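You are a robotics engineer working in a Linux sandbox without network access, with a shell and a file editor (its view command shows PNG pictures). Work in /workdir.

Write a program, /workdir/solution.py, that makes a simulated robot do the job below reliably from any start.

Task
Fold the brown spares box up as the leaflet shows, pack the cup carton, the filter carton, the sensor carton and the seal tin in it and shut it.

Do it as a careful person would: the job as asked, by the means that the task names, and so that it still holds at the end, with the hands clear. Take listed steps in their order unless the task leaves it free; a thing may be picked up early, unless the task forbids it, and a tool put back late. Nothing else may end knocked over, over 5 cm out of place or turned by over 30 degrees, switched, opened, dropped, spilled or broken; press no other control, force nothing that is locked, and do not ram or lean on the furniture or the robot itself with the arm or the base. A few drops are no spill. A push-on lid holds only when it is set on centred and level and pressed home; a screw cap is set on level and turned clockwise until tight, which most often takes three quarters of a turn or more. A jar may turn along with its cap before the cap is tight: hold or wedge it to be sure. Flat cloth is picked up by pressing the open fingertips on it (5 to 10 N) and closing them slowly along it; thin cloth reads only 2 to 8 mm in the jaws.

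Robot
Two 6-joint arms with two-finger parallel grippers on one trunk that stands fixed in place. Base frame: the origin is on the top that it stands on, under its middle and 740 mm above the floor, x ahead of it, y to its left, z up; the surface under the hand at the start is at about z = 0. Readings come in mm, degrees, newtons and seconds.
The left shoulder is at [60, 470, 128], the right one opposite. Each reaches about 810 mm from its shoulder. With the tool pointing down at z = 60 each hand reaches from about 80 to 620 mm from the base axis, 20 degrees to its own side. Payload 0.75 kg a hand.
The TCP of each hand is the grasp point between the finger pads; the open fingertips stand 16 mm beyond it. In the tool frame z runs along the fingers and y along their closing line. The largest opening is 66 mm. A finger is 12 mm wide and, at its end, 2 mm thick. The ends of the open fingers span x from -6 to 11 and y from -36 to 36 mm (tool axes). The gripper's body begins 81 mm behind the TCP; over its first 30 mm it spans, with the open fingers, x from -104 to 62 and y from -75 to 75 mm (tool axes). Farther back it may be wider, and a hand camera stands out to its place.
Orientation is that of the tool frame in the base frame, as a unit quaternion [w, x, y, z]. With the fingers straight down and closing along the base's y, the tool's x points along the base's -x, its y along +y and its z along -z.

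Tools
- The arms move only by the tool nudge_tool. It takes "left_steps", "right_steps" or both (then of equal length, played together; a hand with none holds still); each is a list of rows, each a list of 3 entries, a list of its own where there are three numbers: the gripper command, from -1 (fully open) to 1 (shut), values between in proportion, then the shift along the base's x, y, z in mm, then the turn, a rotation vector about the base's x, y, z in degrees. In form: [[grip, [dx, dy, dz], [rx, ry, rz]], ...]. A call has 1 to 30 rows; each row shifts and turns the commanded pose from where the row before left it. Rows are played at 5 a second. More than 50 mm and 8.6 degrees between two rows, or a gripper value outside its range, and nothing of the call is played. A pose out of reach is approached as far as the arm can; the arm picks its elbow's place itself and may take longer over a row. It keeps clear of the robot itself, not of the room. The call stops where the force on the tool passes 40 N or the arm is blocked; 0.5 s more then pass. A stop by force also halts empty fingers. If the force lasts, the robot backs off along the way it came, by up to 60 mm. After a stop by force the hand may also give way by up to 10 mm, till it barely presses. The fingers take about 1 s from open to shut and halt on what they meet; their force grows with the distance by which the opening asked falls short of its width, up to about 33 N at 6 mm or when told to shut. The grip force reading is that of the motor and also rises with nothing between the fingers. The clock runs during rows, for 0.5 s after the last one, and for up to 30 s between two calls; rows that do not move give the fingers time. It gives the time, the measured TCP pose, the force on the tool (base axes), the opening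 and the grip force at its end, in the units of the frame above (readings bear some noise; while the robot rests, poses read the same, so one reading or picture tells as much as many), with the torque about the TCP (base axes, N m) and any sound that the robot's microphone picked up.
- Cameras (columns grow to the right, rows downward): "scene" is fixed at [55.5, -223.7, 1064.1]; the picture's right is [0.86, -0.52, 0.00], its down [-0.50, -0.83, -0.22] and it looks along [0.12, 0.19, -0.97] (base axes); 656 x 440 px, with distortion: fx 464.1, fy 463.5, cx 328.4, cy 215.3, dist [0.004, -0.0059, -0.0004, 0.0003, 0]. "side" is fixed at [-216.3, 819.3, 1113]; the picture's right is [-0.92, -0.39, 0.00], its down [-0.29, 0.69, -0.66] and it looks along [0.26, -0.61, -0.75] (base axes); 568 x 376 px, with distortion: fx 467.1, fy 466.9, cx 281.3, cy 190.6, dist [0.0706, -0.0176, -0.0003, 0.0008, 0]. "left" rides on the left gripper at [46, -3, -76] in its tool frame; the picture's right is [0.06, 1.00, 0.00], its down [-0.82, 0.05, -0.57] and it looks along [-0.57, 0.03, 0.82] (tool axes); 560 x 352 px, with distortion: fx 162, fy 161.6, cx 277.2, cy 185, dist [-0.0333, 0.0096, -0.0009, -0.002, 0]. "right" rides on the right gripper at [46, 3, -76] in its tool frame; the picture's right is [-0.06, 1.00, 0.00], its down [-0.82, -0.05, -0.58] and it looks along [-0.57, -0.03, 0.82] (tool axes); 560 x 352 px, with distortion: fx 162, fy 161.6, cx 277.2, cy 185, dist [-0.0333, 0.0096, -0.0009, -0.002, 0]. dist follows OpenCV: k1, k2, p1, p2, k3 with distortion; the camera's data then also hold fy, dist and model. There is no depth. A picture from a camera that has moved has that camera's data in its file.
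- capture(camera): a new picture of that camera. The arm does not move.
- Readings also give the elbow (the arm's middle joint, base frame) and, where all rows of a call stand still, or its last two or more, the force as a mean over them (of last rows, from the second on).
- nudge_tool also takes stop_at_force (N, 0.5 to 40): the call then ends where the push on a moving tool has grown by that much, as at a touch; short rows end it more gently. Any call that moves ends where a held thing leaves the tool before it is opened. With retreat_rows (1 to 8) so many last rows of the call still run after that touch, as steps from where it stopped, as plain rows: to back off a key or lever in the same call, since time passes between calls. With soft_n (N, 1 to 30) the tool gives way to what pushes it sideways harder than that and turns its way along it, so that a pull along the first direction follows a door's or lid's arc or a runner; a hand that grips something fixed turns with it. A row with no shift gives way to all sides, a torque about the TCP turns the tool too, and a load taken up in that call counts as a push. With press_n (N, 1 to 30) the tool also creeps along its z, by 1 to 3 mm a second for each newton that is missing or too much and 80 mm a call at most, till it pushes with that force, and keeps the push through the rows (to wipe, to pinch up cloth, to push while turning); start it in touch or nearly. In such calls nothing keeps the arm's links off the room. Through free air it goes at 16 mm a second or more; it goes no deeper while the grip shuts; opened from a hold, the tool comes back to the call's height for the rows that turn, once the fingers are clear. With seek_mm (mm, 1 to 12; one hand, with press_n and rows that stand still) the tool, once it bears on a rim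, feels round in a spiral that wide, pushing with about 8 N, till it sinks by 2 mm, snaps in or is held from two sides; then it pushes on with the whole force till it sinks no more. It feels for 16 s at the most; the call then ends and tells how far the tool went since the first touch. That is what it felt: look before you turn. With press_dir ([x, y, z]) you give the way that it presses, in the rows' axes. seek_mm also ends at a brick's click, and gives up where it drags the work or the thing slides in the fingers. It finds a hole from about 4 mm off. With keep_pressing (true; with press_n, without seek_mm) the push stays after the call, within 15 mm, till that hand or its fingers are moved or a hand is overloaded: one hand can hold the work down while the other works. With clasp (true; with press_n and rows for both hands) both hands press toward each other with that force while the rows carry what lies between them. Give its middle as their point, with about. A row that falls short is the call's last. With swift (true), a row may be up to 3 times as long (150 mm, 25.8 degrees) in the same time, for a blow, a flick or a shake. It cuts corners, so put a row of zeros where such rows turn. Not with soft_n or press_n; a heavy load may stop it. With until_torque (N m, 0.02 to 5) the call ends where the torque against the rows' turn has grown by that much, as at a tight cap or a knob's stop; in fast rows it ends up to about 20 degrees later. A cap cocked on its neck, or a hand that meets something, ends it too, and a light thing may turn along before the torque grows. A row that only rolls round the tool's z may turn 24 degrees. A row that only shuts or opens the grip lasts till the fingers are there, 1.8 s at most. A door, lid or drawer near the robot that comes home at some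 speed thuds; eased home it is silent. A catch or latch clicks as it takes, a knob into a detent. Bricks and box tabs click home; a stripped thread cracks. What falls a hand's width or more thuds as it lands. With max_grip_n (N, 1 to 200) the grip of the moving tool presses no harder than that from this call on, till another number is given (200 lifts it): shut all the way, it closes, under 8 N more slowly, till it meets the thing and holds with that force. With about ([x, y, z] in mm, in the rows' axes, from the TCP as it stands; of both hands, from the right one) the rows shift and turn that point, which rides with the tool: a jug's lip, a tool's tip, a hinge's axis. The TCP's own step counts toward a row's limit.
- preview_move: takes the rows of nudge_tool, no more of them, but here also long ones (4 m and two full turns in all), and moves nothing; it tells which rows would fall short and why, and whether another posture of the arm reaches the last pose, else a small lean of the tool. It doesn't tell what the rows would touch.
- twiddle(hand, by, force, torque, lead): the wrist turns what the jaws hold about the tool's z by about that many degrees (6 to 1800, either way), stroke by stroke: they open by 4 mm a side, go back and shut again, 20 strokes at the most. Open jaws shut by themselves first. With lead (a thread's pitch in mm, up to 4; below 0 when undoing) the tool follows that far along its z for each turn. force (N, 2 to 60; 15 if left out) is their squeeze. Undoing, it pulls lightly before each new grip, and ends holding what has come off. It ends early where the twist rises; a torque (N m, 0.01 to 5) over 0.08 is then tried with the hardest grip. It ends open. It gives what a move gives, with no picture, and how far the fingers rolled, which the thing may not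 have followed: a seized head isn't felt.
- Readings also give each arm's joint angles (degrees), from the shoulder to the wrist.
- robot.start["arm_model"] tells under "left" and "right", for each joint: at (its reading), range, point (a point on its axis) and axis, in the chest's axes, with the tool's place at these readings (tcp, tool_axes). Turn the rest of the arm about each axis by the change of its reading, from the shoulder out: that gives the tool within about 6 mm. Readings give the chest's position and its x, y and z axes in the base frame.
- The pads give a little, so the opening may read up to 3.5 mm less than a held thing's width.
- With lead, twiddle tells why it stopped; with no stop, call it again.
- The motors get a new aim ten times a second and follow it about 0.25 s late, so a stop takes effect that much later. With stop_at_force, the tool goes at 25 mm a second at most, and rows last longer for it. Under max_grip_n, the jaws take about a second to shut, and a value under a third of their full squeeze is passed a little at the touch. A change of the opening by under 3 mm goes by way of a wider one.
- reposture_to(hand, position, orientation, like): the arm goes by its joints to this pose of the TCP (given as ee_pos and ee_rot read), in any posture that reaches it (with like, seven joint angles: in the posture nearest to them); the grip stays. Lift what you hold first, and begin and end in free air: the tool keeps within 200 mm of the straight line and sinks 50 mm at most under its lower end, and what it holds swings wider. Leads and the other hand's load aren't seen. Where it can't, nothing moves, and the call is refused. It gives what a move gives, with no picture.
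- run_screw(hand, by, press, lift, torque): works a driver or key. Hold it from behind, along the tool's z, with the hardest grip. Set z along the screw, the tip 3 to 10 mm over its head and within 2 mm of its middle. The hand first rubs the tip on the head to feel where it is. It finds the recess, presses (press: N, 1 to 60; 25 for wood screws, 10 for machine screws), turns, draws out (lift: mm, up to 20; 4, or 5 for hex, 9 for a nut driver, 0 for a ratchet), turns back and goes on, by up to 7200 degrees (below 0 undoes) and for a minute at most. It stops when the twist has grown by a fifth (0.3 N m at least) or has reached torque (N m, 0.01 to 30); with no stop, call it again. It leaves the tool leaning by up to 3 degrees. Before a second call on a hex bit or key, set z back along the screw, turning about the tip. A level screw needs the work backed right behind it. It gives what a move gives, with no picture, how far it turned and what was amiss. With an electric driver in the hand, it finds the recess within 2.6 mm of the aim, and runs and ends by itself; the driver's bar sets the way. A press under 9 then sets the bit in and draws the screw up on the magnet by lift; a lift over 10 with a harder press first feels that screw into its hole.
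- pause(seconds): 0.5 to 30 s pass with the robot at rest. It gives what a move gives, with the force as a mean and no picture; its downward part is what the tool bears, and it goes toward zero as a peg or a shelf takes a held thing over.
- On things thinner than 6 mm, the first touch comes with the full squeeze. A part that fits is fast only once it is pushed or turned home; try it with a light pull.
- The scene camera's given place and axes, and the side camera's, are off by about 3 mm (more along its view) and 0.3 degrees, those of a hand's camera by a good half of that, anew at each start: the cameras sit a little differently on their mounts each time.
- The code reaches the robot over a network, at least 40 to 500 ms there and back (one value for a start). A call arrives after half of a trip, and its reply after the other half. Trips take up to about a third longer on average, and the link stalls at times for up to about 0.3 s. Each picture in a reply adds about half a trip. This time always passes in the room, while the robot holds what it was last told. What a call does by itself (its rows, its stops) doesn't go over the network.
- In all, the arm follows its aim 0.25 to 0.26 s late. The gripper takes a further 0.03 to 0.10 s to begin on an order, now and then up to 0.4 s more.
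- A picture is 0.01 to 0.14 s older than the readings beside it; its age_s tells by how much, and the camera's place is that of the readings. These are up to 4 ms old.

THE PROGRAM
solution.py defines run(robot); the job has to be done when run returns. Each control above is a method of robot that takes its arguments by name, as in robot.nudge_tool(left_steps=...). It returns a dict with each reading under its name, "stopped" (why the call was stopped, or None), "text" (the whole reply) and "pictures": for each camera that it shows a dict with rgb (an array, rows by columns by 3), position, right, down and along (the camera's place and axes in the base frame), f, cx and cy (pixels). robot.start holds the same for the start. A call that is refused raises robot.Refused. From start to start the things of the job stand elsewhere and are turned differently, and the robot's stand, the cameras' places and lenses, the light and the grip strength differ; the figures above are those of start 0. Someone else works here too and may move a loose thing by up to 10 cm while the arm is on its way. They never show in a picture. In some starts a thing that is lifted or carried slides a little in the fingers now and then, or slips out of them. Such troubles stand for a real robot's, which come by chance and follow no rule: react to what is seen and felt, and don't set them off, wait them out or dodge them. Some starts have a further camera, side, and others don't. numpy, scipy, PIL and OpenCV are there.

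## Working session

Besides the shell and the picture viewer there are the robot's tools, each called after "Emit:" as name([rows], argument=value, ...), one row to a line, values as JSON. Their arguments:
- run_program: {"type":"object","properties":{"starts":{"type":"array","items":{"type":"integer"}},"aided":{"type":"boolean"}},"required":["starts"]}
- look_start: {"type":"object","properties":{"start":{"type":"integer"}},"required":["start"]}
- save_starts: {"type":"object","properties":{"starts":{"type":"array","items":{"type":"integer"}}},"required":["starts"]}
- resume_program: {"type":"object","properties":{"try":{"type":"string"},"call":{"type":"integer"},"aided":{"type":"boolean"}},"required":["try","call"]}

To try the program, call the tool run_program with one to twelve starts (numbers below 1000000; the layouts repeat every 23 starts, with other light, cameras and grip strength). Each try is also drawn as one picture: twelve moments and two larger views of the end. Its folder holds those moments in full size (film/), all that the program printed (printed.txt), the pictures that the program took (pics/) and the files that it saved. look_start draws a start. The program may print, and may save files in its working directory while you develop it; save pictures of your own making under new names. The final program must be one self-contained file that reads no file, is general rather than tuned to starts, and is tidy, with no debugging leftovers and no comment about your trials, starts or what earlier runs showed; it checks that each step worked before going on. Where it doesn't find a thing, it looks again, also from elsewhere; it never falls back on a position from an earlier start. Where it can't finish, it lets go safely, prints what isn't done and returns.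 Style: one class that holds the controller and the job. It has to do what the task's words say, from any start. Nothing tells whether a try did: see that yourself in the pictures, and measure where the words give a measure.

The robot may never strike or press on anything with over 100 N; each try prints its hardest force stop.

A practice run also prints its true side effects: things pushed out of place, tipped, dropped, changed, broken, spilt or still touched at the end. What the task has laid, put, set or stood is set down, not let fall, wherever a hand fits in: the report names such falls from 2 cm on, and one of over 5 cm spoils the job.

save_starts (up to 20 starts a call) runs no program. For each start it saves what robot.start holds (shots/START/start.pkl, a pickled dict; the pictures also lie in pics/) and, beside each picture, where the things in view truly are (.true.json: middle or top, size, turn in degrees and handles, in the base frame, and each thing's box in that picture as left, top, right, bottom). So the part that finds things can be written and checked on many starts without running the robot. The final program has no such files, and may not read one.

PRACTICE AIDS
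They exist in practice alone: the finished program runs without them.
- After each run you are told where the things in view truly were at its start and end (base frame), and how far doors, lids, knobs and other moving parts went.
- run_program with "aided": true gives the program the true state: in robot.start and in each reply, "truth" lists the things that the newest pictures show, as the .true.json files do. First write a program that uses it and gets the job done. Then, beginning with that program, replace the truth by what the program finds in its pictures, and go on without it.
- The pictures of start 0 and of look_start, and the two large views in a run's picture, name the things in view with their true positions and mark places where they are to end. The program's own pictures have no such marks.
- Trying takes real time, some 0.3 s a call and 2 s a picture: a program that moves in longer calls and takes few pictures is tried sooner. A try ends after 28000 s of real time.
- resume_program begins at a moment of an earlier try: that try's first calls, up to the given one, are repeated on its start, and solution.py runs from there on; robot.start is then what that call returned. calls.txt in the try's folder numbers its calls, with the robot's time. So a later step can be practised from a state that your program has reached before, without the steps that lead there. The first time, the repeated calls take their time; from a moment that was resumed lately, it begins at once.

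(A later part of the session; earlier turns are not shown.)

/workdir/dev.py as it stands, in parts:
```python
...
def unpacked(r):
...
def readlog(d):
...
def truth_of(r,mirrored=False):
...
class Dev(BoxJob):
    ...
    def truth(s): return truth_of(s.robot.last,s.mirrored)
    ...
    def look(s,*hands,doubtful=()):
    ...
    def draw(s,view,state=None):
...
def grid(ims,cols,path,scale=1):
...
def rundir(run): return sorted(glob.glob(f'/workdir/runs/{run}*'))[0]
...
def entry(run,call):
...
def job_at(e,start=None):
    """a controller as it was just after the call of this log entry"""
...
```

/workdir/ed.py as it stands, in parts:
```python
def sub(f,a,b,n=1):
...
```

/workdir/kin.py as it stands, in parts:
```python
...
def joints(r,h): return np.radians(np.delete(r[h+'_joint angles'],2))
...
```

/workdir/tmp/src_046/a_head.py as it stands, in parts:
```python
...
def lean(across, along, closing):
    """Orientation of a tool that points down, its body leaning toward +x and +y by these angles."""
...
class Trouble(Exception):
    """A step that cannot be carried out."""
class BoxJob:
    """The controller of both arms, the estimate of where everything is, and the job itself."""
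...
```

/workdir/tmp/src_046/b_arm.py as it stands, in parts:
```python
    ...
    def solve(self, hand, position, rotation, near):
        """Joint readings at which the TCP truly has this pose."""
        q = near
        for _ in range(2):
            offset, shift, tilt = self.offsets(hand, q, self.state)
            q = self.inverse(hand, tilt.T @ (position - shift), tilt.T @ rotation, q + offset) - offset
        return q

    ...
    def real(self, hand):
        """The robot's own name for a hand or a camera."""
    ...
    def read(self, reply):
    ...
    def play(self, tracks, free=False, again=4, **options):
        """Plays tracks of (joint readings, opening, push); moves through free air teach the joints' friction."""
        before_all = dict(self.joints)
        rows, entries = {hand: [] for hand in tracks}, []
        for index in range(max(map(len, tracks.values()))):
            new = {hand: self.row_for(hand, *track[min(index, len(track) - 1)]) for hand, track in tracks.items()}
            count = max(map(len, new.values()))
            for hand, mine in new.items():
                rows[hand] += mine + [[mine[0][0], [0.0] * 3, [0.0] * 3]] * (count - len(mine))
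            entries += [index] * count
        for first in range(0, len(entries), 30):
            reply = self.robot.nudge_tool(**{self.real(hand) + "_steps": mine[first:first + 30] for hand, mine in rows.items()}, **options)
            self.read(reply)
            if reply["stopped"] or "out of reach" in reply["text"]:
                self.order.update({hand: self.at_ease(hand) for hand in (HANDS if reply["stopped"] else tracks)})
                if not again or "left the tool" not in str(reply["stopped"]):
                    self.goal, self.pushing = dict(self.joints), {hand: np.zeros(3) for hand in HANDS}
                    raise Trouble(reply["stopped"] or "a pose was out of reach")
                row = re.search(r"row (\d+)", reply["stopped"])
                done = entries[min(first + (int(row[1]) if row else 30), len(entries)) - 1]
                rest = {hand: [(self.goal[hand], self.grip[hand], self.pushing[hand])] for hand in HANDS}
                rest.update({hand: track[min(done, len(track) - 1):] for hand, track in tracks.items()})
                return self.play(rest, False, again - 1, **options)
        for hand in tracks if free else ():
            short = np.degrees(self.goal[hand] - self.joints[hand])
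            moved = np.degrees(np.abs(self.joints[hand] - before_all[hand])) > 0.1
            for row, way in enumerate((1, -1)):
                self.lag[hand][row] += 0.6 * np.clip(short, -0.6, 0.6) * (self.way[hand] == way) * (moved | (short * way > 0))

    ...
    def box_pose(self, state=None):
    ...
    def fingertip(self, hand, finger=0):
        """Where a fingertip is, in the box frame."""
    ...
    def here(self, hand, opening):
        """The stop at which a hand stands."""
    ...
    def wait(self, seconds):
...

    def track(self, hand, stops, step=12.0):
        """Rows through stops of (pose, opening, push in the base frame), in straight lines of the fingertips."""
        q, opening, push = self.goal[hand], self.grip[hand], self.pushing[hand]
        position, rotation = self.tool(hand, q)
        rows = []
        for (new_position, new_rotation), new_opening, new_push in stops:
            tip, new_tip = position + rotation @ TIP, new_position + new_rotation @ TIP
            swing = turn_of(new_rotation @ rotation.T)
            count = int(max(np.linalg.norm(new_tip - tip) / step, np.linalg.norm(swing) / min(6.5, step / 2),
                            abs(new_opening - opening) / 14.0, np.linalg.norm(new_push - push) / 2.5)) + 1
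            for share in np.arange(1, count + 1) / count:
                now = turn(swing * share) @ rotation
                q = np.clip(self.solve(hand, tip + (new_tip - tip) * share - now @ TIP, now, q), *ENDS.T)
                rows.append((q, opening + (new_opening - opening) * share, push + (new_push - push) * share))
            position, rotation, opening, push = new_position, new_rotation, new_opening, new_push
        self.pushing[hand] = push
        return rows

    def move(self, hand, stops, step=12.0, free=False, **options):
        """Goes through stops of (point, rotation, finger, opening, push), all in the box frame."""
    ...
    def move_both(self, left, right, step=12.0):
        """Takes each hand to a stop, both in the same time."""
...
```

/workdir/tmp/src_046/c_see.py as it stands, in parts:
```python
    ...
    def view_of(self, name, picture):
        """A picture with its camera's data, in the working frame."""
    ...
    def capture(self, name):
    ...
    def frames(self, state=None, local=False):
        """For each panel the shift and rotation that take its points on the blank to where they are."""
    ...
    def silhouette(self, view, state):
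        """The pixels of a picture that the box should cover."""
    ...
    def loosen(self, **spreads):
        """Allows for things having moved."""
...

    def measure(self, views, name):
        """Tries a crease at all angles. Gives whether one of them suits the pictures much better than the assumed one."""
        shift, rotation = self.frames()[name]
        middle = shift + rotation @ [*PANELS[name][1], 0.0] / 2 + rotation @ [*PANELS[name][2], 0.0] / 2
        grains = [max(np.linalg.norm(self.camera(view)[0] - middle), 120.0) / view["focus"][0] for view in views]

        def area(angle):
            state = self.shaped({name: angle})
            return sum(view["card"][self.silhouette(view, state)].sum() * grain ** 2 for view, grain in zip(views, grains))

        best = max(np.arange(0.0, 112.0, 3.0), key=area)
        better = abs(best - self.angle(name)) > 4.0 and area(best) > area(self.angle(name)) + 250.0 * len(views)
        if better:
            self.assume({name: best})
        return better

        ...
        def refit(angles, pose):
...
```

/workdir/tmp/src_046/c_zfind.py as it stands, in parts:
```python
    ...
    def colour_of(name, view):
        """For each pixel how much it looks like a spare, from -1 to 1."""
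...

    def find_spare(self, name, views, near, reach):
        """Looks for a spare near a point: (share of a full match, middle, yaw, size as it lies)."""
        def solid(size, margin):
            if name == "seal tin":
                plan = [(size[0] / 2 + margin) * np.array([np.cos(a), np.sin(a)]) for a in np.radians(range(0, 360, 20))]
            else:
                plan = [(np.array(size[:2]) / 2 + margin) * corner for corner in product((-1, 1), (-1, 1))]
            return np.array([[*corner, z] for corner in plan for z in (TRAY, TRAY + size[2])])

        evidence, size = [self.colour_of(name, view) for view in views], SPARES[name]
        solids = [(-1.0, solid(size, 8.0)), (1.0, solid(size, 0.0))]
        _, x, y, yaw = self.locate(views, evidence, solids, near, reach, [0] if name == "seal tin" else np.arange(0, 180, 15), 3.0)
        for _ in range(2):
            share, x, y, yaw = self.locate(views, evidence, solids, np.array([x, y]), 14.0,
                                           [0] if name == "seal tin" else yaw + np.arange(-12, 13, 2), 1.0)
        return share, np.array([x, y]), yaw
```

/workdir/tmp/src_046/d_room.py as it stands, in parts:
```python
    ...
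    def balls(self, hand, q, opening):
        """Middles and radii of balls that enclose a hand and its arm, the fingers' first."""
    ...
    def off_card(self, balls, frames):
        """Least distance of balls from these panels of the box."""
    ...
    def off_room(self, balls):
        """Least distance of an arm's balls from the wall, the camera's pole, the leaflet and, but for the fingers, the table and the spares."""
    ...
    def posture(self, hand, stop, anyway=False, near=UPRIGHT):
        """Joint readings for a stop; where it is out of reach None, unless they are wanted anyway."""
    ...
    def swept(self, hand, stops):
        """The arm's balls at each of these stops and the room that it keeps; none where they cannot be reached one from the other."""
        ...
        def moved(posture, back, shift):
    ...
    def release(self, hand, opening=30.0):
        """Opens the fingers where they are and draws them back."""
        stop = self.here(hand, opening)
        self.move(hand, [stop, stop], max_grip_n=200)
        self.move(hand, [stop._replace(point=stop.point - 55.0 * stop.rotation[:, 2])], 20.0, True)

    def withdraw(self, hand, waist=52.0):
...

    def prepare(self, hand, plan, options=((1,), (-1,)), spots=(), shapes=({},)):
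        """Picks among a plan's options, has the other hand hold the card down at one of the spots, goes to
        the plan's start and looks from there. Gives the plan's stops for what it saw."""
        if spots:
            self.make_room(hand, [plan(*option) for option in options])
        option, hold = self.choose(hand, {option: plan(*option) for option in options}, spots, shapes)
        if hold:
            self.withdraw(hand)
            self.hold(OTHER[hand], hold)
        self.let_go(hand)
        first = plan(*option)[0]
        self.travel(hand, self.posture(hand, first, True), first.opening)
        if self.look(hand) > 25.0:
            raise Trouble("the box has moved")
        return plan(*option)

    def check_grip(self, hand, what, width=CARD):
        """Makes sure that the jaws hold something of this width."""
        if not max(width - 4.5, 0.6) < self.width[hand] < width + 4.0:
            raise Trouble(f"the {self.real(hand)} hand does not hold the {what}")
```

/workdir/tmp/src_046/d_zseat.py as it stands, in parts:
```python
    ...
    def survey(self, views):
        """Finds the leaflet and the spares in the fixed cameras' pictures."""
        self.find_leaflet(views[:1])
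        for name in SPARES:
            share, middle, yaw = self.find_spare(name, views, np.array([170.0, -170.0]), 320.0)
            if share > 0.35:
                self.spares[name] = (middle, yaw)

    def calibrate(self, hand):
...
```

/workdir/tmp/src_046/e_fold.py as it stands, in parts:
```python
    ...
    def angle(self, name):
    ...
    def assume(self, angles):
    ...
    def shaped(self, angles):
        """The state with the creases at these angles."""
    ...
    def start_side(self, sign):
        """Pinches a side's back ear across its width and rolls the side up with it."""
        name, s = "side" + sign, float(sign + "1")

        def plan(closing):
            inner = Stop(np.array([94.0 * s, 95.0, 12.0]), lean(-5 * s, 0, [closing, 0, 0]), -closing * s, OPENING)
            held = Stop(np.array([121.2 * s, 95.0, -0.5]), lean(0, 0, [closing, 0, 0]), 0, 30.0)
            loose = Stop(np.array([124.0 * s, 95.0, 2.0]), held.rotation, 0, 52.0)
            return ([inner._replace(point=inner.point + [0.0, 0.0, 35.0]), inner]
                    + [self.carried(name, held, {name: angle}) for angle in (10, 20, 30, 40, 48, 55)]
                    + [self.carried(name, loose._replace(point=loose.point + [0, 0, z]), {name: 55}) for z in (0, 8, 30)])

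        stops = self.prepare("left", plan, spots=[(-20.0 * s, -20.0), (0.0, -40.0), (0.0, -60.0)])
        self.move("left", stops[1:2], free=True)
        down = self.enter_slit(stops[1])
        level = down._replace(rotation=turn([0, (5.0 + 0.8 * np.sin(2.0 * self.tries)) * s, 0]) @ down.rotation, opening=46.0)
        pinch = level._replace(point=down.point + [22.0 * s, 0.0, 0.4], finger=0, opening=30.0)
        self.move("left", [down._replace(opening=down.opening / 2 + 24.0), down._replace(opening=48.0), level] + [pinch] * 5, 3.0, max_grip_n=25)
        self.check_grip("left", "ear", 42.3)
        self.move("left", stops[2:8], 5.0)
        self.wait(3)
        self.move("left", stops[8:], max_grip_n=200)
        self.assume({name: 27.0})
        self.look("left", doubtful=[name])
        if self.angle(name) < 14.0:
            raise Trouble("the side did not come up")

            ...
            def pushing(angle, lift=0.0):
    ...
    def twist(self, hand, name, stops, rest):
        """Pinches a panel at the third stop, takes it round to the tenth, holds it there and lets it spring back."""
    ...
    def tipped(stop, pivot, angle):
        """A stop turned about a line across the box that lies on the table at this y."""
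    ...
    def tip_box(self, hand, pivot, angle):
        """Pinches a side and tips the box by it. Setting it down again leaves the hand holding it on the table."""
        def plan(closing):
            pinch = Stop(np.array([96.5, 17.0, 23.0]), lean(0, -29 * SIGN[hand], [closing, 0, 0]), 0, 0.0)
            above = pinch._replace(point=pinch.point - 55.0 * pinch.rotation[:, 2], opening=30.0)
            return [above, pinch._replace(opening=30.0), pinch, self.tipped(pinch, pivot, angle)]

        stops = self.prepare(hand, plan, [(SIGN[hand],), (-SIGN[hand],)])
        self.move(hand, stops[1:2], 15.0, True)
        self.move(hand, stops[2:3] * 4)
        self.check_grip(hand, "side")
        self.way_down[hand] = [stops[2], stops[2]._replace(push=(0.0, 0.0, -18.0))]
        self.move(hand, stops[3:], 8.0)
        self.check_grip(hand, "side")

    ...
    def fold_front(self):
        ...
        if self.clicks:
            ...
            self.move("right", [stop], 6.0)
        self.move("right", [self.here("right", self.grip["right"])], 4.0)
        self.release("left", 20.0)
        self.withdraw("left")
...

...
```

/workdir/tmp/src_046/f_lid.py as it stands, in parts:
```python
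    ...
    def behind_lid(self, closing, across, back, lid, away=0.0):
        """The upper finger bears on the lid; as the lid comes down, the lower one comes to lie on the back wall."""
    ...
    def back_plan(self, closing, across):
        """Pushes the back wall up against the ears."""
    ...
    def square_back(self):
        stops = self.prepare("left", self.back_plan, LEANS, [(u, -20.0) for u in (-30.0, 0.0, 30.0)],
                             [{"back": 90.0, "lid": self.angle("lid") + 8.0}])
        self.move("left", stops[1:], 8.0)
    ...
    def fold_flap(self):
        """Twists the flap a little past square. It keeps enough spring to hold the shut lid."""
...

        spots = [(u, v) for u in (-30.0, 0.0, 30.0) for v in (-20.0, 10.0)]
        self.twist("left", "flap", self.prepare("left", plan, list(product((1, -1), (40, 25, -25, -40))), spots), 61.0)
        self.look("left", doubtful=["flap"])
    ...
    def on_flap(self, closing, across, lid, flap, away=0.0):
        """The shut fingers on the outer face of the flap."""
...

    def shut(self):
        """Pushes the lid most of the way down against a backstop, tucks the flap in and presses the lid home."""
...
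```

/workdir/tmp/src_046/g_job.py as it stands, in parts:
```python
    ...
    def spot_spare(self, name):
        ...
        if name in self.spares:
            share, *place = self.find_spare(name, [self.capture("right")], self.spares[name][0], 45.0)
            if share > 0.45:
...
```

```bash
cd /workdir; sed -n '/STEP 9/,$p' runs/046_start110/out.txt | grep -v "choose\|peck" | cut -c1-170 | head -40;  python3 show.py 046_start110 228 330 | grep "raise_back[0-9]* \|tip_box12\|set_down" | cut -c1-170
```

```text
[216] STEP 9 raise_back t 450 box [206.2  88.5   2.1]
[221]   look r [-0.3 -0.2 -0.9] moved 0 cpu 0.2 dbox [7.5 0.7 0.2] rim 82/88 inner 97/91 be+ 77/66 fe- 85/90
[229]   look r [-2.1 -1.4  1.1] moved 3 cpu 0.2 dbox [ 6.4  0.4 -0.7] rim 82/87 inner 97/92 be+ 77/66 fe- 85/90
[234]   look l [1.  2.5 0.9] moved 0 cpu 0.1 dbox [ 6.2  0.  -0.8] rim 82/87 fe+ 85/90 be+ 77/66
[238]   look r [-0.9  0.6 -2. ] moved 0 cpu 0.2 dbox [ 6.6  0.2 -0.7] rim 82/87 inner 97/92 fe+ 84/90 be+ 77/66 fe- 85/90
[254]   look l [2.3 3.1 0.3] moved 7 cpu 1.1 dbox [3.8 0.6 0.1] rim 82/87 inner 97/92 back 12/-0 lid 32/49 flap 19/-1 fe+ 84/90 be+ 77/70
[254] TROUBLE the back wall does not stay up
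[260]   look moved 1 cpu 0.7 dbox [ 3.3  0.6 -0. ] rim 82/87 lid 33/49 flap 19/-1 fe+ 84/90 be+ 77/70
[270]   look l [-0.9  0.2 -2.1] moved 2 cpu 0.2 dbox [5.3 0.5 0.4] rim 82/87 inner 97/92 back 11/0 fe+ 84/90 be+ 76/70
[286]   look l [-1.3  4.8 -1.8] moved 3 cpu 0.1 dbox [ 6.3  0.5 -0.4] rim 82/87 inner 97/92 back 9/0 fe+ 84/90
[299]   look l [-0.5  3.4  1.7] moved 2 cpu 0.2 dbox [5. 0. 0.] rim 82/87 back 8/-0 lid 37/49 flap 16/-1
[303]   look r [-1.8  0.4 -2.1] moved 0 cpu 0.2 dbox [5.3 0.2 0. ] rim 82/87 inner 97/92 back 7/-0 flap 15/-1 fe+ 83/90
[319]   look l [5.6 1.3 1. ] moved 8 cpu 0.9 dbox [ 5.5  1.  -0.1] rim 82/87 inner 97/92 back 31/22 lid 30/45 flap 22/-2 fe+ 83/90
[319]   done back 31/22 lid 30/45 flap 22/-2
[319] STEP 10 square_back t 684 box [185.5  -9.    0.9]
[319] TROUBLE the left hand has no room for its work
[327]   look moved 1 cpu 0.5 dbox [ 4.3  0.9 -0.4] rim 82/87 inner 97/92 lid 33/45 flap 22/-2 fe+ 83/90
[334]   look r [-1.4 -0.5 -0.3] moved 1 cpu 0.1 dbox [ 5.1  0.6 -0.3] rim 82/87 inner 97/92 back 28/22 flap 22/-2
[342]   look r [ 0.8 -1.   1.9] moved 2 cpu 0.2 dbox [ 6.4  0.2 -0.4] rim 82/86 inner 97/93 back 29/23 flap 22/-2
[342] TROUBLE the left hand has no room for its work
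[348]   look moved 1 cpu 0.5 dbox [ 5.4  0.4 -0.4] rim 82/86 back 28/23 lid 35/46 flap 22/-2
[350] TROUBLE the left hand has no room for its work
[356]   look moved 0 cpu 0.5 dbox [ 5.   0.5 -0.4] rim 82/86 back 27/23 lid 35/46 flap 22/-2
[358] TROUBLE the left hand has no room for its work
[364]   look moved 0 cpu 0.5 dbox [ 5.2  0.5 -0.4] rim 82/86 back 28/23 lid 35/46 flap 22/-2
[366] TROUBLE the left hand has no room for its work
[370] END t 744 dbox [ 5.2  0.5 -0.4] rim 82/86 back 28/23 lid 35/46 flap 22/-2
241 raise_back18.tip_box12 r [98.9 8. 43.9] err[2 0 -1] F[9 11 -3] w2.6 box[193 -8 3 12]
242 raise_back19 l [49.7 253.9 83.4] err[0 0 -4] F[2 1 5] w66.3 box[194 -8 2 12]
243 raise_back20 l [48.7 253.6 83.1] err[-1 0 -5] F[-2 0 1] w3.2 box[194 -9 2 12] lid=2 flap=14
244 raise_back22.set_down4 r [94.3 19.2 26.4] err[-2 2 3] F[2 4 16] w2.6 box[187 0 2 1] back=9 lid=17 flap=8
245 raise_back23 l [52.7 86.4 180.6] err[3 48 -8] F[-6 22 -19] w2.2 box[186 -4 4 7] back=10 lid=86 flap=-5 be+=68
246 raise_back23 l [54.2 43.7 178.] err[4 6 -10] F[-9 33 -21] w2.7 box[186 -7 5 10] lid=99 flap=-10
248 raise_back26 l [54.7 217.7 201.7] err[5 8 -12] F[0 -1 -8] w40.2 box[187 -4 2 5] back=-2 lid=53 flap=-1 s+=92
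306 raise_back18.tip_box12 r [95. 8.4 44.1] err[-2 0 -1] F[8 12 -5] w1.7 box[185 -13 2 13]
307 raise_back19 l [47.5 180. 182.4] err[-3 0 0] F[5 -12 5] w65.7 box[185 -13 2 13]
308 raise_back20 l [49.4 180.9 182.5] err[-1 1 0] F[3 -7 0] w3.9 box[185 -12 1 13] back=-2 flap=25 s+=90
309 raise_back22.set_down4 r [93.1 21.5 34.3] err[-3 4 11] F[6 14 24] w2.1 box[183 -1 2 7] back=16 lid=41 flap=23
310 raise_back23 l [51.2 183.6 154.] err[1 146 -34] F[-6 8 -2] w2.1 box[182 -9 1 1] back=14 lid=49 flap=4
311 raise_back23 l [52.2 38.7 189.1] err[2 1 1] F[-8 27 -13] w2.1 box[181 -9 1 1] back=59 lid=54 flap=-10 be+=87
313 raise_back26 l [49.6 208.8 212.] err[0 0 -2] F[-2 -1 -8] w40.2 box[182 -10 1 0] back=22 lid=45 flap=-2 be+=81
```

```bash
cd /workdir; cat > tmp/a.py <<'E'
from dev import *
for run in sorted(glob.glob('runs/046_*')):
    L=readlog(run); line=run[-3:]; first={}; moved={}
    for i,e in enumerate(L):
        w=[x for x in e[4] if x[0]=='raise_back']
        if w and w[0][1]==23 and e[0]=='nudge_tool' and not(L[i+1][4] and L[i+1][4][0]==w[0] and L[i+1][0]=='nudge_tool'):
            j=job_at(e); t=truth_of(e[2],j.mirrored)
            a,b=[j.balls(h,j.joints[h],j.width[h]) for h in HANDS]
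            D=cdist(a[0],b[0])-a[1][:,None]-b[1]-8; k=np.unravel_index(D.argmin(),D.shape)
            o,Y=j.box_pose()
            line+=f" {i} apart {D.min():.0f} balls {int(k[0])},{int(k[1])} at {((a[0][k[0]]-o)@Y).round()} {((b[0][k[1]]-o)@Y).round()} lid gap {j.off_card(b,{n:f for n,f in j.frames(j.shaped({'back':t['back'],'lid':t['lid']})).items() if n in ('lid','wing+','flap')}):.0f} rolls {np.degrees([j.joints[h][5] for h in HANDS]).round()} {t['back']:.0f}+{t['lid']:.0f} box {j.state[SLOT['box']]}\n   "
        for t in e[2].get('truth',[]):
            if t['name'] in SPARES and not any(x[0]=='pack' for x in e[4]) and not (e[3] and e[3]['packed']):
                first.setdefault(t['name'],t['centre']); moved[t['name']]=np.linalg.norm(np.subtract(t['centre'],first[t['name']]))
    print(line.rstrip(), max(moved.values()))
E
python3 -c "import sys; sys.path.insert(0,'.'); exec(open('tmp/a.py').read())"
```

```text
101 242 apart 25 balls 10,23 at [ 76. -36. 285.] [ 94. -91. 209.] lid gap 26 rolls [ 75. 124.] 78+30 box [197.   -2.1   3. ] 0.0
102 224 apart 29 balls 10,23 at [ 73. -36. 289.] [ 95. -90. 210.] lid gap 26 rolls [ 68. 131.] 78+30 box [197.6  -1.5   2.9] 0.0
103 251 apart 28 balls 10,23 at [ 72. -36. 288.] [ 94. -91. 210.] lid gap 28 rolls [ 71. 130.] 71+38 box [198.4  -1.3   2.5] 0.0
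104 242 apart 28 balls 10,23 at [ 73. -36. 289.] [ 94. -91. 211.] lid gap 26 rolls [ 72. 129.] 75+34 box [198.2  -2.2   3. ] 0.0
105 240 apart -1 balls 6,20 at [ 57.  42. 209.] [102.  30. 194.] lid gap 4 rolls [ 68. -53.] 63+40 box [198.8  -0.7   2.7]
    311 apart 30 balls 10,23 at [ 75. -35. 290.] [ 94. -93. 210.] lid gap 32 rolls [ 67. 126.] 67+42 box [195.   -3.    2.8] 0.0
106 244 apart 26 balls 10,23 at [ 72. -38. 287.] [ 95. -91. 210.] lid gap 27 rolls [ 72. 132.] 71+40 box [192.7  -0.9   1.9] 0.0
107 261 apart 25 balls 10,23 at [ 71. -37. 286.] [ 93. -90. 211.] lid gap 25 rolls [ 71. 131.] 81+26 box [194.5   1.2   3.3] 0.0
108 239 apart 24 balls 10,23 at [ 72. -38. 285.] [ 94. -92. 211.] lid gap 29 rolls [ 70. 125.] 67+44 box [198.2  -3.8   2.7] 0.0
109 260 apart 26 balls 10,23 at [ 71. -38. 286.] [ 92. -90. 208.] lid gap 24 rolls [ 68. 129.] 81+27 box [198.2   1.6   2.8] 0.0
110 246 apart 15 balls 10,23 at [ 80. -34. 272.] [ 95. -91. 212.] lid gap 46 rolls [ 70. 129.] 11+99 box [197.6   1.2   2.3]
    311 apart 26 balls 10,23 at [ 77. -36. 286.] [ 94. -92. 210.] lid gap 30 rolls [ 68. 130.] 59+54 box [192.3  -5.8   1. ] 0.0
111 264 apart 26 balls 10,23 at [ 72. -37. 286.] [ 94. -92. 210.] lid gap 30 rolls [ 71. 126.] 67+42 box [196.2   0.3   3. ] 0.0
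113 277 apart 25 balls 10,23 at [ 72. -39. 286.] [ 94. -91. 209.] lid gap 25 rolls [ 69. 127.] 71+39 box [196.3  -2.7   2.9] 0.0
```

```bash
cd /workdir; for d in runs/046_*; do echo $d $(sed -n '/STEP 9/,/STEP 10/p' $d/out.txt | grep "choose right" | tail -2 | cut -d' ' -f4-5) / $(sed -n '/STEP 8/,/STEP 9/p' $d/out.txt | grep "choose left" | cut -d' ' -f4-5) / $(sed -n '/STEP 14/,/STEP 18/p' $d/out.txt | grep "choose right" | cut -d' ' -f4) / $(grep -c make_room $d/out.txt); done; sed -n '/STEP 9/,/TROUBLE/p' runs/046_start105/out.txt | cut -c1-120 | head -20
```

```text
runs/046_start101 20.0 (1,) 20.0 (1,) / 20.0 (-1,) / 16.0 / 2
runs/046_start102 20.0 (1,) 20.0 (1,) / 20.0 (-1,) / 20.0 19.0 20.0 20.0 / 1
runs/046_start103 20.0 (1,) 20.0 (1,) / 20.0 (-1,) / 17.0 16.0 15.0 15.0 20.0 / 2
runs/046_start104 20.0 (1,) 20.0 (1,) / 20.0 (-1,) / 15.0 16.0 20.0 20.0 / 2
runs/046_start105 20.0 (1,) 19.0 (1,) / 20.0 (-1,) / 15.0 18.0 20.0 20.0 / 3
runs/046_start106 20.0 (1,) 20.0 (1,) / 20.0 (-1,) / 20.0 / 2
runs/046_start107 20.0 (1,) 20.0 (1,) / 20.0 (-1,) / 20.0 19.0 20.0 13.0 / 1
runs/046_start108 20.0 (1,) 20.0 (1,) / 20.0 (-1,) / 16.0 19.0 15.0 20.0 / 2
runs/046_start109 20.0 (1,) 20.0 (1,) / 20.0 (-1,) / 15.0 19.0 20.0 20.0 / 1
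runs/046_start110 20.0 (1,) 20.0 (1,) / 20.0 (-1,) / / 0
runs/046_start111 20.0 (1,) 20.0 (1,) / 20.0 (-1,) / 16.0 19.0 16.0 20.0 / 1
runs/046_start113 20.0 (1,) 20.0 (1,) / 20.0 (-1,) / 20.0 16.0 20.0 20.0 / 2
[210] STEP 9 raise_back t 458 box [189.8 111.7   4.4]
[211] choose right 20.0 (1,) None
[215]   look r [-2.  -1.9 -0.4] moved 1 cpu 0.2 dbox [1.6 2.5 0.6] rim 82/87 inner 97/92
[223]   look r [-3.9 -0.5  1.4] moved 4 cpu 0.1 dbox [ 2.1  1.4 -0.2] rim 82/86 inner 97/93
[224] choose left 20.0 (-1,) None
[228]   look l [-1.6 -0.3  0.1] moved 1 cpu 0.2 dbox [ 1.8  0.1 -0.4] rim 82/86
[228] choose right 15.0 (-1,) None
[232]   look r [ 0.6  0.2 -0.7] moved 0 cpu 0.2 dbox [ 1.8  0.3 -0.3] rim 82/86 inner 97/93
[240] STOP stopped in row 6 (left hand): the force on the tool passed its limit at 40 N (the readings are from after the
[240] TROUBLE stopped in row 6 (left hand): the force on the tool passed its limit at 40 N (the readings are from after 
```

```bash
cd /workdir; cat > tmp/a.py <<'E'
from dev import *
e=entry('046_start105',228); j=job_at(e)
print(j.state[SLOT['box']], j.spares)
for hand in ('right',):
  for closing in (1,-1):
    pinch = Stop(np.array([96.5, 17.0, 23.0]), lean(0, -29 * SIGN[hand], [closing, 0, 0]), 0, 0.0)
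    above = pinch._replace(point=pinch.point - 55.0 * pinch.rotation[:, 2], opening=30.0)
    plan=[above, pinch._replace(opening=30.0), pinch, j.tipped(pinch, -72, 15)]
    sw,room=j.swept(hand,plan); print(closing,room,[round(j.off_room(b)) for b in sw],3*j.off_card(sw[0],j.frames()), [np.degrees(j.posture(hand,s)).round() for s in plan])
E
python3 -c "import sys; sys.path.insert(0,'.'); exec(open('tmp/a.py').read())"; cat mock.py | head -70; cat mockall.sh
```

```text
[199.1   0.4   2.8] {'cup carton': (array([ 161., -274.]), np.int64(86)), 'filter carton': (array([ 170., -187.]), np.int64(79)), 'sensor carton': (array([ 246., -284.]), np.int64(81)), 'seal tin': (array([ 257., -197.]), 0)}
1 12.50033746409055 [35, 17, 17, 13] 73.54534945193433 [array([ 57.,  20.,  96.,  25.,  41., 127.]), array([ 59.,  28.,  94.,  27.,  35., 126.]), array([ 59.,  28.,  94.,  27.,  35., 126.]), array([ 54.,  22., 106.,  62.,  28.,  91.])]
-1 16.396711511916457 [40, 22, 22, 16] 74.55708687411033 [array([ 57.,  20.,  95.,  24.,  42., -52.]), array([ 59.,  28.,  92.,  26.,  36., -53.]), array([ 59.,  28.,  92.,  26.,  36., -53.]), array([ 55.,  22., 104.,  60.,  28., -87.])]
"""kinematic dry run of the whole job: python3 mock.py START [START...]"""
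import os; os.environ['OMP_NUM_THREADS']='1'; os.environ['OPENBLAS_NUM_THREADS']='1'
import sys,copy,runpy; sys.path.insert(0,'/workdir')
from dev import *
class Mock:
    class Refused(Exception): pass
    mock=True
    def __init__(s,start):
        s.start=start; s.r=copy.copy(start); s.pics=start['pictures']; s.t=0; s.n=0; s.r['text']=''; s.r['stopped']=None
        s.p={h:np.array(start[h+'_ee_pos']) for h in HANDS}; s.R={h:Rotation.from_quat(np.roll(start[h+'_ee_rot'],-1)).as_matrix() for h in HANDS}
        s.q={h:np.radians(np.delete(start[h+'_joint angles'],2)) for h in HANDS}
    def out(s):
        for h in HANDS:
            s.q[h]=BoxJob.inverse(h,s.p[h],s.R[h],s.q[h])
            s.r[h+'_ee_pos']=s.p[h].tolist(); s.r[h+'_ee_rot']=np.roll(Rotation.from_matrix(s.R[h]).as_quat(),1).tolist(); s.r[h+'_joint angles']=np.insert(np.degrees(s.q[h]),2,0).tolist()
        s.n+=1; s.r['time_s']=round(s.t,1); s.r['pictures']={}; return copy.copy(s.r)
    def nudge_tool(s,**k):
        for h in HANDS:
            rows=k.get(h+'_steps',[])
            assert len(rows)<=30
            for g,d,r in rows:
                assert np.linalg.norm(d)<=50 and np.linalg.norm(r)<=8.6 and abs(g)<=1,(g,d,r)
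                s.p[h]=s.p[h]+d; s.R[h]=turn(r)@s.R[h]; s.q[h]=BoxJob.inverse(h,s.p[h],s.R[h],s.q[h]); s.r[h+'_grip_width']=33*(1-g)
        s.t+=.7+.2*max(len(k.get(h+'_steps',[])) for h in HANDS); return s.out()
    def reposture_to(s,hand,position,orientation,like):
        s.p[hand]=np.array(position); s.R[hand]=Rotation.from_quat(np.roll(orientation,-1)).as_matrix(); s.q[hand]=np.radians(np.delete(like,2)); s.t+=3; return s.out()
    def pause(s,seconds): s.t+=seconds; return s.out()
    def capture(s,camera):
        s.t+=.4; return {'pictures':{camera:s.pics[camera]},'text':'','stopped':None}
class MockJob(Dev):
    def friction(s,hand,q,way): return np.zeros(6)
    def yielding(s,hand,q,push): return np.zeros(6)
    def look(s,*h,doubtful=()): return 0.
    def check_grip(s,*a): pass
    def bring_box(s,target,tol=17.):
        before=s.state[SLOT['box']].copy(); super().bring_box(target,tol)
        if os.environ.get('NOISE') and np.abs(before-s.state[SLOT['box']]).max()>0:
            s.rng=getattr(s,'rng',None) or np.random.default_rng(int(os.environ['NOISE'])*100+int(os.getcwd().split('/')[-1]))
            s.state[SLOT['box']]+=unit(s.rng.normal(size=3))*np.array([10,10,4])*min(1,tol/17)
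    def enter_slit(s,inner):
        try: return super().enter_slit(inner)
        except Trouble:
            g=np.sign(inner.point[0]); return Stop(np.array([99.*g,95,-1]),turn([0,6*g,0])@inner.rotation,inner.finger,inner.opening,(0,0,-6.))
    def spot_spare(s,name):
        if name not in s.spares: a=[m for m,_ in s.spares.values()]; s.spares[name]=(np.mean(a,0),0.)
        return True
    def fit(s,*a): pass
    def mismatch(s,v): return 0.
    def lock_front(s,c): s.clicks=2; super().lock_front(c)
    def attempt(s,stage,step,arguments,creases):
        s.log('STEP',step.__name__,*arguments,'t',round(s.robot.time),'box',s.state[SLOT['box']])
        pickle.dump((s.robot.n,s.snap()),open(f'ck_{[x[2:4] for x in BoxJob.steps(s)].index((step,arguments))}.pkl','wb'))
        try: stage and s.bring_box(s.seat(stage)); step(*arguments)
        except Trouble as t: s.log('TROUBLE',step.__name__,t,traceback.extract_tb(t.__traceback__)[1].line[:80]); s.back_off()
    def play(s,tracks,free=False,again=4,**k):
        n=max(len(t) for t in tracks.values()); worst=1e9; room=1e9
        for i in range(n):
            c=[(tracks[h][min(i,len(tracks[h])-1)][:2] if h in tracks else (s.goal.get(h,s.joints[h]),s.grip[h])) for h in HANDS]
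            b=s.balls('left',*c[0]),s.balls('right',*c[1]); worst=min(worst,s.apart(*b)); room=min(room,*[s.off_room(x) for x,h in zip(b,HANDS) if h in tracks])
        if worst<3 or room<3: s.log('CLOSE arms',round(worst),'room',round(room),list(tracks),where()[:3])
        o,Y=s.box_pose()
        for h,t in tracks.items():
            bad={}
            for q,op,_ in t[::-2]:
                P,n=hull_points(op); P=P[P[:,2]<-24]; p,R=s.tool(h,q); W=p+P@R.T
                g=panel_gaps(s,(W-o)@Y); g['table']=W[:,2]
                for name,d in g.items():
                    if d.min()<2 and d.min()<bad.get(name,(9,))[0]: bad[name]=(round(d.min()),P[d.argmin()].round().astype(int).tolist())
            if bad: s.log('CARD',h,bad,where()[:3])
        return super().play(tracks,free,again,**k)
cd /workdir; (python3 mock.py 0 2 4 6 8 10 12 14 16 18 20 22 > tmp/m0.txt &  python3 mock.py 1 3 5 7 9 11 13 15 17 19 21 > tmp/m1.txt; wait); cat tmp/m0.txt tmp/m1.txt | cut -c1-120 | grep -v ^Stopped | tr '\n' ';'; echo; grep "TROUBLE\|CRASH" tmp/mock/*/out.txt | cut -c10-90
```

```bash
cd /workdir; cat > tmp/a.py <<'E'
from dev import *
for run in sorted(glob.glob('runs/046_*')):
    L=readlog(run); n=0
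    for i,e in enumerate(L):
        w=[x for x in e[4] if x[0]=='shut']
        if w and w[0][1]==23 and e[0]=='nudge_tool':
            j=job_at(e); t=truth_of(e[2],j.mirrored)
            tip=max((j.fingertip('left',f) for f in (1,-1)),key=lambda p:p[2])
            low=min((j.fingertip('left',f) for f in (1,-1)),key=lambda p:p[2])
            d=tip[1:]-[71.1,49.5]; ang=np.degrees(np.arctan2(d[1],d[0])+np.arcsin(2.5/np.linalg.norm(d)))
            caps=[k for k in range(i,i+8) if L[k][0]=='capture'][:2]
            views=[]
            for k in caps:
                ek=L[k][:2]+(unpacked(L[k][2]),)+L[k][3:]; j=job_at(ek); j.read(L[k-1][2]) if 'left_ee_pos' in L[k-1][2] else 0
                nme=ek[1]['camera']; views.append(j.view_of(j.real(nme),ek[2]['pictures'][nme]))
            out=[]
            for mode in (0,1,2):
                jj=job_at(ek); jj.joints=j.joints; V={v['name']:v for v in views}; jj.capture=lambda n:V[n]; jj.fixed=['scene']
                if mode==2: jj.assume({'lid':ang-90.5}); jj.loosen(lid=[3.0])
                BoxJob.look(jj,'right',doubtful=['lid'] if mode==1 else []); out.append(round(jj.angle('back')+jj.angle('lid')))
            print(run[-3:],i,tip,low,f"touch {ang:.0f} truth {t['back']+t['lid']:.0f} looks",out)
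E
python3 -c "import sys; sys.path.insert(0,'.'); exec(open('tmp/a.py').read())"
```

```text
102 427 [ 0.8 20.4 77.5] [ 1.1 71.5 43.2] touch 154 truth 154 looks [153, 153, 153]
103 486 [-7.4 18.9 72.9] [-7.1 70.5 38.6] touch 158 truth 158 looks [158, 158, 158]
104 474 [-3.7 14.4 81.6] [-4.3 67.6 44.6] touch 153 truth 153 looks [153, 153, 153]
105 565 [ 1.3 19.9 74.6] [ 1.9 71.3 40.2] touch 156 truth 155 looks [156, 156, 156]
107 465 [-4.4 18.7 75.6] [-4.1 71.7 39.5] touch 156 truth 156 looks [156, 156, 156]
108 469 [-1.9 24.6 66.5] [-6.4 78.6 33.4] touch 163 truth 168 looks [159, 162, 165]
108 525 [-0.7 22.1 65.5] [-0.9 75.2 31.9] touch 165 truth 164 looks [162, 163, 164]
108 568 [-2.2 21.7 65.3] [-2.7 77.1 30.2] touch 165 truth 165 looks [162, 164, 164]
108 598 [-2.  22.9 64.9] [-2.7 76.3 31. ] touch 165 truth 165 looks [162, 165, 165]
108 641 [-2.  20.3 67.2] [-2.9 74.1 32.8] touch 163 truth 163 looks [162, 163, 163]
109 475 [-3.5 26.1 68.2] [-3.1 77.8 34.5] touch 160 truth 161 looks [159, 161, 161]
111 462 [-1.6 14.5 81.6] [-1.8 68.  44.3] touch 153 truth 151 looks [151, 150, 150]
113 512 [ 0.6 20.5 71.1] [ 1.  75.3 36.2] touch 160 truth 158 looks [158, 158, 158]
```

```bash
cd /workdir; cat ed.py; cat > tmp/e.py <<'E'
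from ed import sub
sub('d_zseat','''            share, middle, yaw = self.find_spare(name, views, np.array([170.0, -170.0]), 320.0)
            if share > 0.35:
                self.spares[name] = (middle, yaw)
''','''            for view in views:
                share, middle, yaw = self.find_spare(name, view, np.array([170.0, -170.0]), 320.0)
                if share > 0.42:
                    self.spares[name] = (middle, yaw)
                    break
''')
sub('c_zfind','def find_spare(self, name, views, near, reach):','def find_spare(self, name, view, near, reach):')
sub('c_zfind','evidence, size = [self.colour_of(name, view) for view in views], SPARES[name]','views, evidence, size = [view], [self.colour_of(name, view)], SPARES[name]')
sub('g_job','self.find_spare(name, [self.capture("right")], ','self.find_spare(name, self.capture("right"), ')
sub('b_arm','''    def track(self, hand, stops, step=12.0):''','''    def relax(self, hand):
        """Takes all push off an arm where it stands."""
        self.goal[hand], self.lead[hand], self.way[hand], self.pushing[hand] = self.joints[hand], np.zeros(6), np.zeros(6), np.zeros(3)
        self.play({hand: [(self.goal[hand], self.grip[hand], self.pushing[hand])] * 2})

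    def track(self, hand, stops, step=12.0):''')
sub('d_room','''        stop = self.here(hand, opening)
        self.move(hand, [stop, stop], max_grip_n=200)
''','''        self.relax(hand)
        stop = self.here(hand, opening)
        self.move(hand, [stop, stop], max_grip_n=200)
''')
sub('e_fold','''        self.move("right", [self.here("right", self.grip["right"])], 4.0)
''','''        self.relax("right")
''')
sub('e_fold','np.array([96.5, 17.0, 23.0])','np.array([96.5, 16.0, 25.0])')
sub('e_fold','[(SIGN[hand],), (-SIGN[hand],)]','[(SIGN[hand],)]')
sub('d_room','''    def prepare(self, hand, plan, options=((1,), (-1,)), spots=(), shapes=({},)):
        """Picks among a plan's options, has the other hand hold the card down at one of the spots, goes to
        the plan's start and looks from there. Gives the plan's stops for what it saw."""
''','''    def approach(self, hand, plan, options=((1,), (-1,)), spots=(), shapes=({},)):
        """Picks among a plan's options, has the other hand hold the card down at one of the spots, goes to
        the plan's start and looks from there. Gives the option."""
''')
sub('d_room','''            raise Trouble("the box has moved")
        return plan(*option)
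''','''            raise Trouble("the box has moved")
        return option

    def prepare(self, hand, plan, *choices):
        """Approaches a plan and gives its stops for what was seen from there."""
        return plan(*self.approach(hand, plan, *choices))
''')
sub('e_fold','stops = self.prepare("left", plan, spots=[(-20.0 * s, -20.0), (0.0, -40.0), (0.0, -60.0)])','stops = self.prepare("left", plan, [(1,), (-1,)], [(-20.0 * s, -20.0), (0.0, -40.0), (0.0, -60.0)])')
sub('c_see','''    def measure(self, views, name):
        """Tries a crease at all angles. Gives whether one of them suits the pictures much better than the assumed one."""
''','''    def measure(self, views, name, *next_ones):
        """Tries a crease at all angles, with the next one turning back as far, and takes one that suits the pictures much better."""
''')
sub('c_see','''        def area(angle):
            state = self.shaped({name: angle})
''','''        def angles(angle):
            return {name: angle, **{other: self.angle(other) + self.angle(name) - angle for other in next_ones}}

        def area(angle):
            state = self.shaped(angles(angle))
''')
sub('c_see','''            self.assume({name: best})
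        return better''','''            self.assume(angles(best))
        return better''')
sub('c_see','''        for _ in range(2):
            if any([self.measure(views, name) for name in doubtful]):
                refit(''','''        trials = [(name,) for name in doubtful] + [(PANELS[name][0], name) for name in doubtful if PANELS[name][0] in doubtful]
        for _ in range(3):
            if not any([self.measure(views, *names) for names in trials]):
                break
            refit(''')
sub('f_lid','''[(u, -20.0) for u in (-30.0, 0.0, 30.0)],
''','''list(product((-30.0, 0.0, 30.0), (-20.0, -42.0))),
''')
sub('f_lid','''        spots = [(u, v) for u in (-30.0, 0.0, 30.0) for v in (-20.0, 10.0)]
        self.twist("left", "flap"''','''        spots = list(product((0.0,) if self.packed else (-30.0, 0.0, 30.0), (-20.0, 10.0)))
        self.twist("left", "flap"''')
s=open('src/f_lid.py').read()
s=s[:s.index('    def shut(self):')]+'''    def lid_felt(self, closing):
        """The lid's angle on the upright back wall, from where the left hand's upper finger bears on it."""
        _, y, z = self.fingertip("left", closing) - [0.0, 71.0, 49.5]
        return np.degrees(np.arctan2(z, y)) - 88.0

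    def shut(self):
        """Pushes the lid most of the way down against a backstop, tucks the flap in and presses the lid home."""
        def backstop(closing, across):
            stop = Stop(np.array([0.0, -75.5, 28.0]), lean(across, -42, [closing, 0, 0]), 0, 50.0)
            return [stop._replace(point=stop.point + shift) for shift in ([0.0, -45.0, 38.0], [0.0, -10.0, 0.0], 0.0)]

        def lowering(*option):
            return self.back_plan(*option) + [self.behind_lid(*option, 91.0, lid) for lid in (25, 40, 50, 70, 89)
                                              if lid > min(self.angle("lid"), 49.0)]

        def tucking(*option):
            lid, flap = self.angle("back") + self.angle("lid") - 90.0, self.angle("flap")
            return ([self.on_flap(*option, lid, flap, away) for away in (45.0, 5.0)]
                    + [self.on_flap(*option, lid, angle) for angle in np.linspace(flap + 5.0, 123.0, 6)]
                    + [self.on_flap(*option, angle, 123.0) for angle in np.linspace(lid, 79.0, 6)[1:]]
                    + [self.on_flap(*option, 79.0, 123.0, away) for away in (14.0, 45.0)])

        if self.angle("flap") < 48.0:
            self.fold_flap()
        self.withdraw("left")
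        brace = self.prepare("right", backstop, LEANS)
        self.move("right", brace[1:], 8.0, True)
        option = self.approach("left", lowering, LEANS)
        self.move("left", lowering(*option)[1:-2], 7.0)
        asked = 50.0 + np.clip(61.0 - 2.0 * self.tries - self.lid_felt(option[0]), 0.0, 16.0)
        self.move("left", [self.behind_lid(*option, 91.0, asked)], 4.0)
        self.move("right", brace[1::-1], 12.0, True)
        self.assume({"back": 90.5, "lid": self.lid_felt(option[0]), "back ear+": 90.0, "back ear-": 90.0})
        self.loosen(lid=[3.0])
        tuck = self.prepare("right", tucking, LEANS)
        lid = self.angle("back") + self.angle("lid") - 90.5
        if lid > 71.0:
            raise Trouble("the lid came down too far for the flap")
        self.move("right", tuck[1:2], 8.0, True)
        self.move("right", tuck[2:8], 3.0)
        for angle, stop in zip(np.linspace(asked, 81.0 - np.clip(lid - asked, 0.0, 8.0), 6)[1:], tuck[8:13]):
            self.move_both(self.behind_lid(*option, 91.0, angle), stop, 3.0)
        self.move("left", [self.behind_lid(*option, 91.0, 85.0 - np.clip(lid - asked, 0.0, 4.0))], 3.0)
        self.move("right", tuck[13:], 4.0)
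        self.press_home(self.behind_lid(*option, 91.0, 89.0), tuck[-1])

    def press_home(self, left, right):
        """Pushes the tucked lid down with the left hand, looks at it, and presses its front edge home with the right hand."""
        self.move("left", [left], 3.0)
        self.wait(4)
        self.move("left", [left._replace(point=left.point + shift, opening=OPENING) for shift in ([0.0, 3.0, 10.0], [0.0, 25.0, 70.0])], 6.0)
        self.assume({"back": 88.5, "lid": 92.0, "flap": 88.0})
        self.look("left", "right", doubtful=["lid", "flap"])
        if self.angle("back") + self.angle("lid") < 168.0 or self.angle("flap") < 65.0:
            raise Trouble("the lid is not shut")
        above, home = (right._replace(point=np.array([0.0, -42.0, height])) for height in (80.0, 50.0))
        self.move("right", [above], 12.0, True)
        self.move("right", [home, home._replace(push=(0.0, 0.0, -8.0))], 4.0)
        self.wait(4)
        height = self.fingertip("right")[2]
        self.move("right", [above], 6.0)
        if height > 62.0:
            raise Trouble("the lid does not go home")
'''
open('src/f_lid.py','w').write(s)
E
python3 -c "import sys; sys.path.insert(0,'.'); exec(open('tmp/e.py').read())"
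cat > tmp/a.py <<'E'
from dev import *
def relook(run,last):
    L=readlog(rundir(run)); k=last; caps=[]
    while any(x[0]=='look' for x in L[k][4]): k-=1
    V={}
    for i in range(k+1,last+1):
        if L[i][0]=='capture':
            e=L[i][:2]+(unpacked(L[i][2]),)+L[i][3:]; j=job_at(e); n=e[1]['camera']; V[j.real(n)]=j.view_of(j.real(n),e[2]['pictures'][n])
    j.capture=lambda n:V[n]; return j,[h for h in HANDS if h in V]
for run,c in (('046_start110',254),('046_start110',319),('046_start110',327),('046_start108',490),('046_start103',259),('046_start111',272)):
    j,h=relook(run,c); j.look(*h,doubtful=['back','lid','flap'])
E
python3 -c "import sys; sys.path.insert(0,'.'); exec(open('tmp/a.py').read())"
```

```text
def sub(f,a,b,n=1):
    f='/workdir/src/'+[x for x in __import__('os').listdir('/workdir/src') if x.startswith(f)][0] if not f.endswith('.py') else f
    s=open(f).read(); assert s.count(a)==n,(f,a,s.count(a)); open(f,'w').write(s.replace(a,b))
[0]   look l [ 2.   2.8 -0.4] moved 7 cpu 0.8 dbox [3.8 0.6 0.1] rim 82/87 inner 97/92 back 12/-0 lid 32/49 flap 19/-1 fe+ 84/90 be+ 77/70
[0]   look l [5.3 1.4 0.2] moved 8 cpu 0.8 dbox [ 5.5  1.  -0.1] rim 82/87 inner 97/92 back 31/22 lid 30/45 flap 22/-2 fe+ 83/90
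[0]   look moved 1 cpu 0.5 dbox [ 4.3  0.9 -0.4] rim 82/87 inner 97/92 lid 33/45 flap 21/-2 fe+ 83/90
[0]   look l [-6.6  1.8 -4.9] r [-5.5  1.3  0.1] moved 6 cpu 2.0 dbox [-0.9 -0.4  0.3] rim 82/86
[0]   look l [ 6.3  3.3 -0.2] moved 9 cpu 0.7 dbox [ 1.6 -0.3 -0.2] fe+ 86/90 be+ 78/86
[0]   look l [ 5.6  3.  -0. ] moved 8 cpu 0.7 dbox [4.6 2.3 0.2] rim 82/87 inner 97/92 fe+ 86/90 be+ 76/87
```

```bash
cd /workdir; cat >> tmp/a.py <<'E'
j,h=relook('046_start110',319); j.look(*h,doubtful=['back','lid','flap'])
t=j.truth(); views=[j.capture(n) for n in j.fixed+h]; ims=[]
for st in (j.state,j.shaped({k:t[k] for k in ('back','lid','flap')})):
    print([int(v['card'][j.silhouette(v,st)].sum()) for v in views])
    for v in views:
        im=j.draw(v,st); m=np.argwhere(j.silhouette(v,st)); c=m.mean(0).astype(int)
        if v['name'] in j.fixed: im=cv2.resize(im[max(c[0]-80,0):c[0]+80,max(c[1]-110,0):c[1]+110],None,fx=2.2,fy=2.2,interpolation=cv2.INTER_NEAREST)
        ims.append(im)
grid(ims,3,'tmp/a.png')
E
sed -i 's/^for run,c in .*/for run,c in ():/' tmp/a.py; python3 -c "import sys; sys.path.insert(0,'.'); exec(open('tmp/a.py').read())"
```

```text
[0]   look l [5.3 1.4 0.2] moved 8 cpu 0.8 dbox [ 5.5  1.  -0.1] rim 82/87 inner 97/92 back 31/22 lid 30/45 flap 22/-2 fe+ 83/90
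[8677, 2322, 10877]
[8756, 2385, 11037]
```

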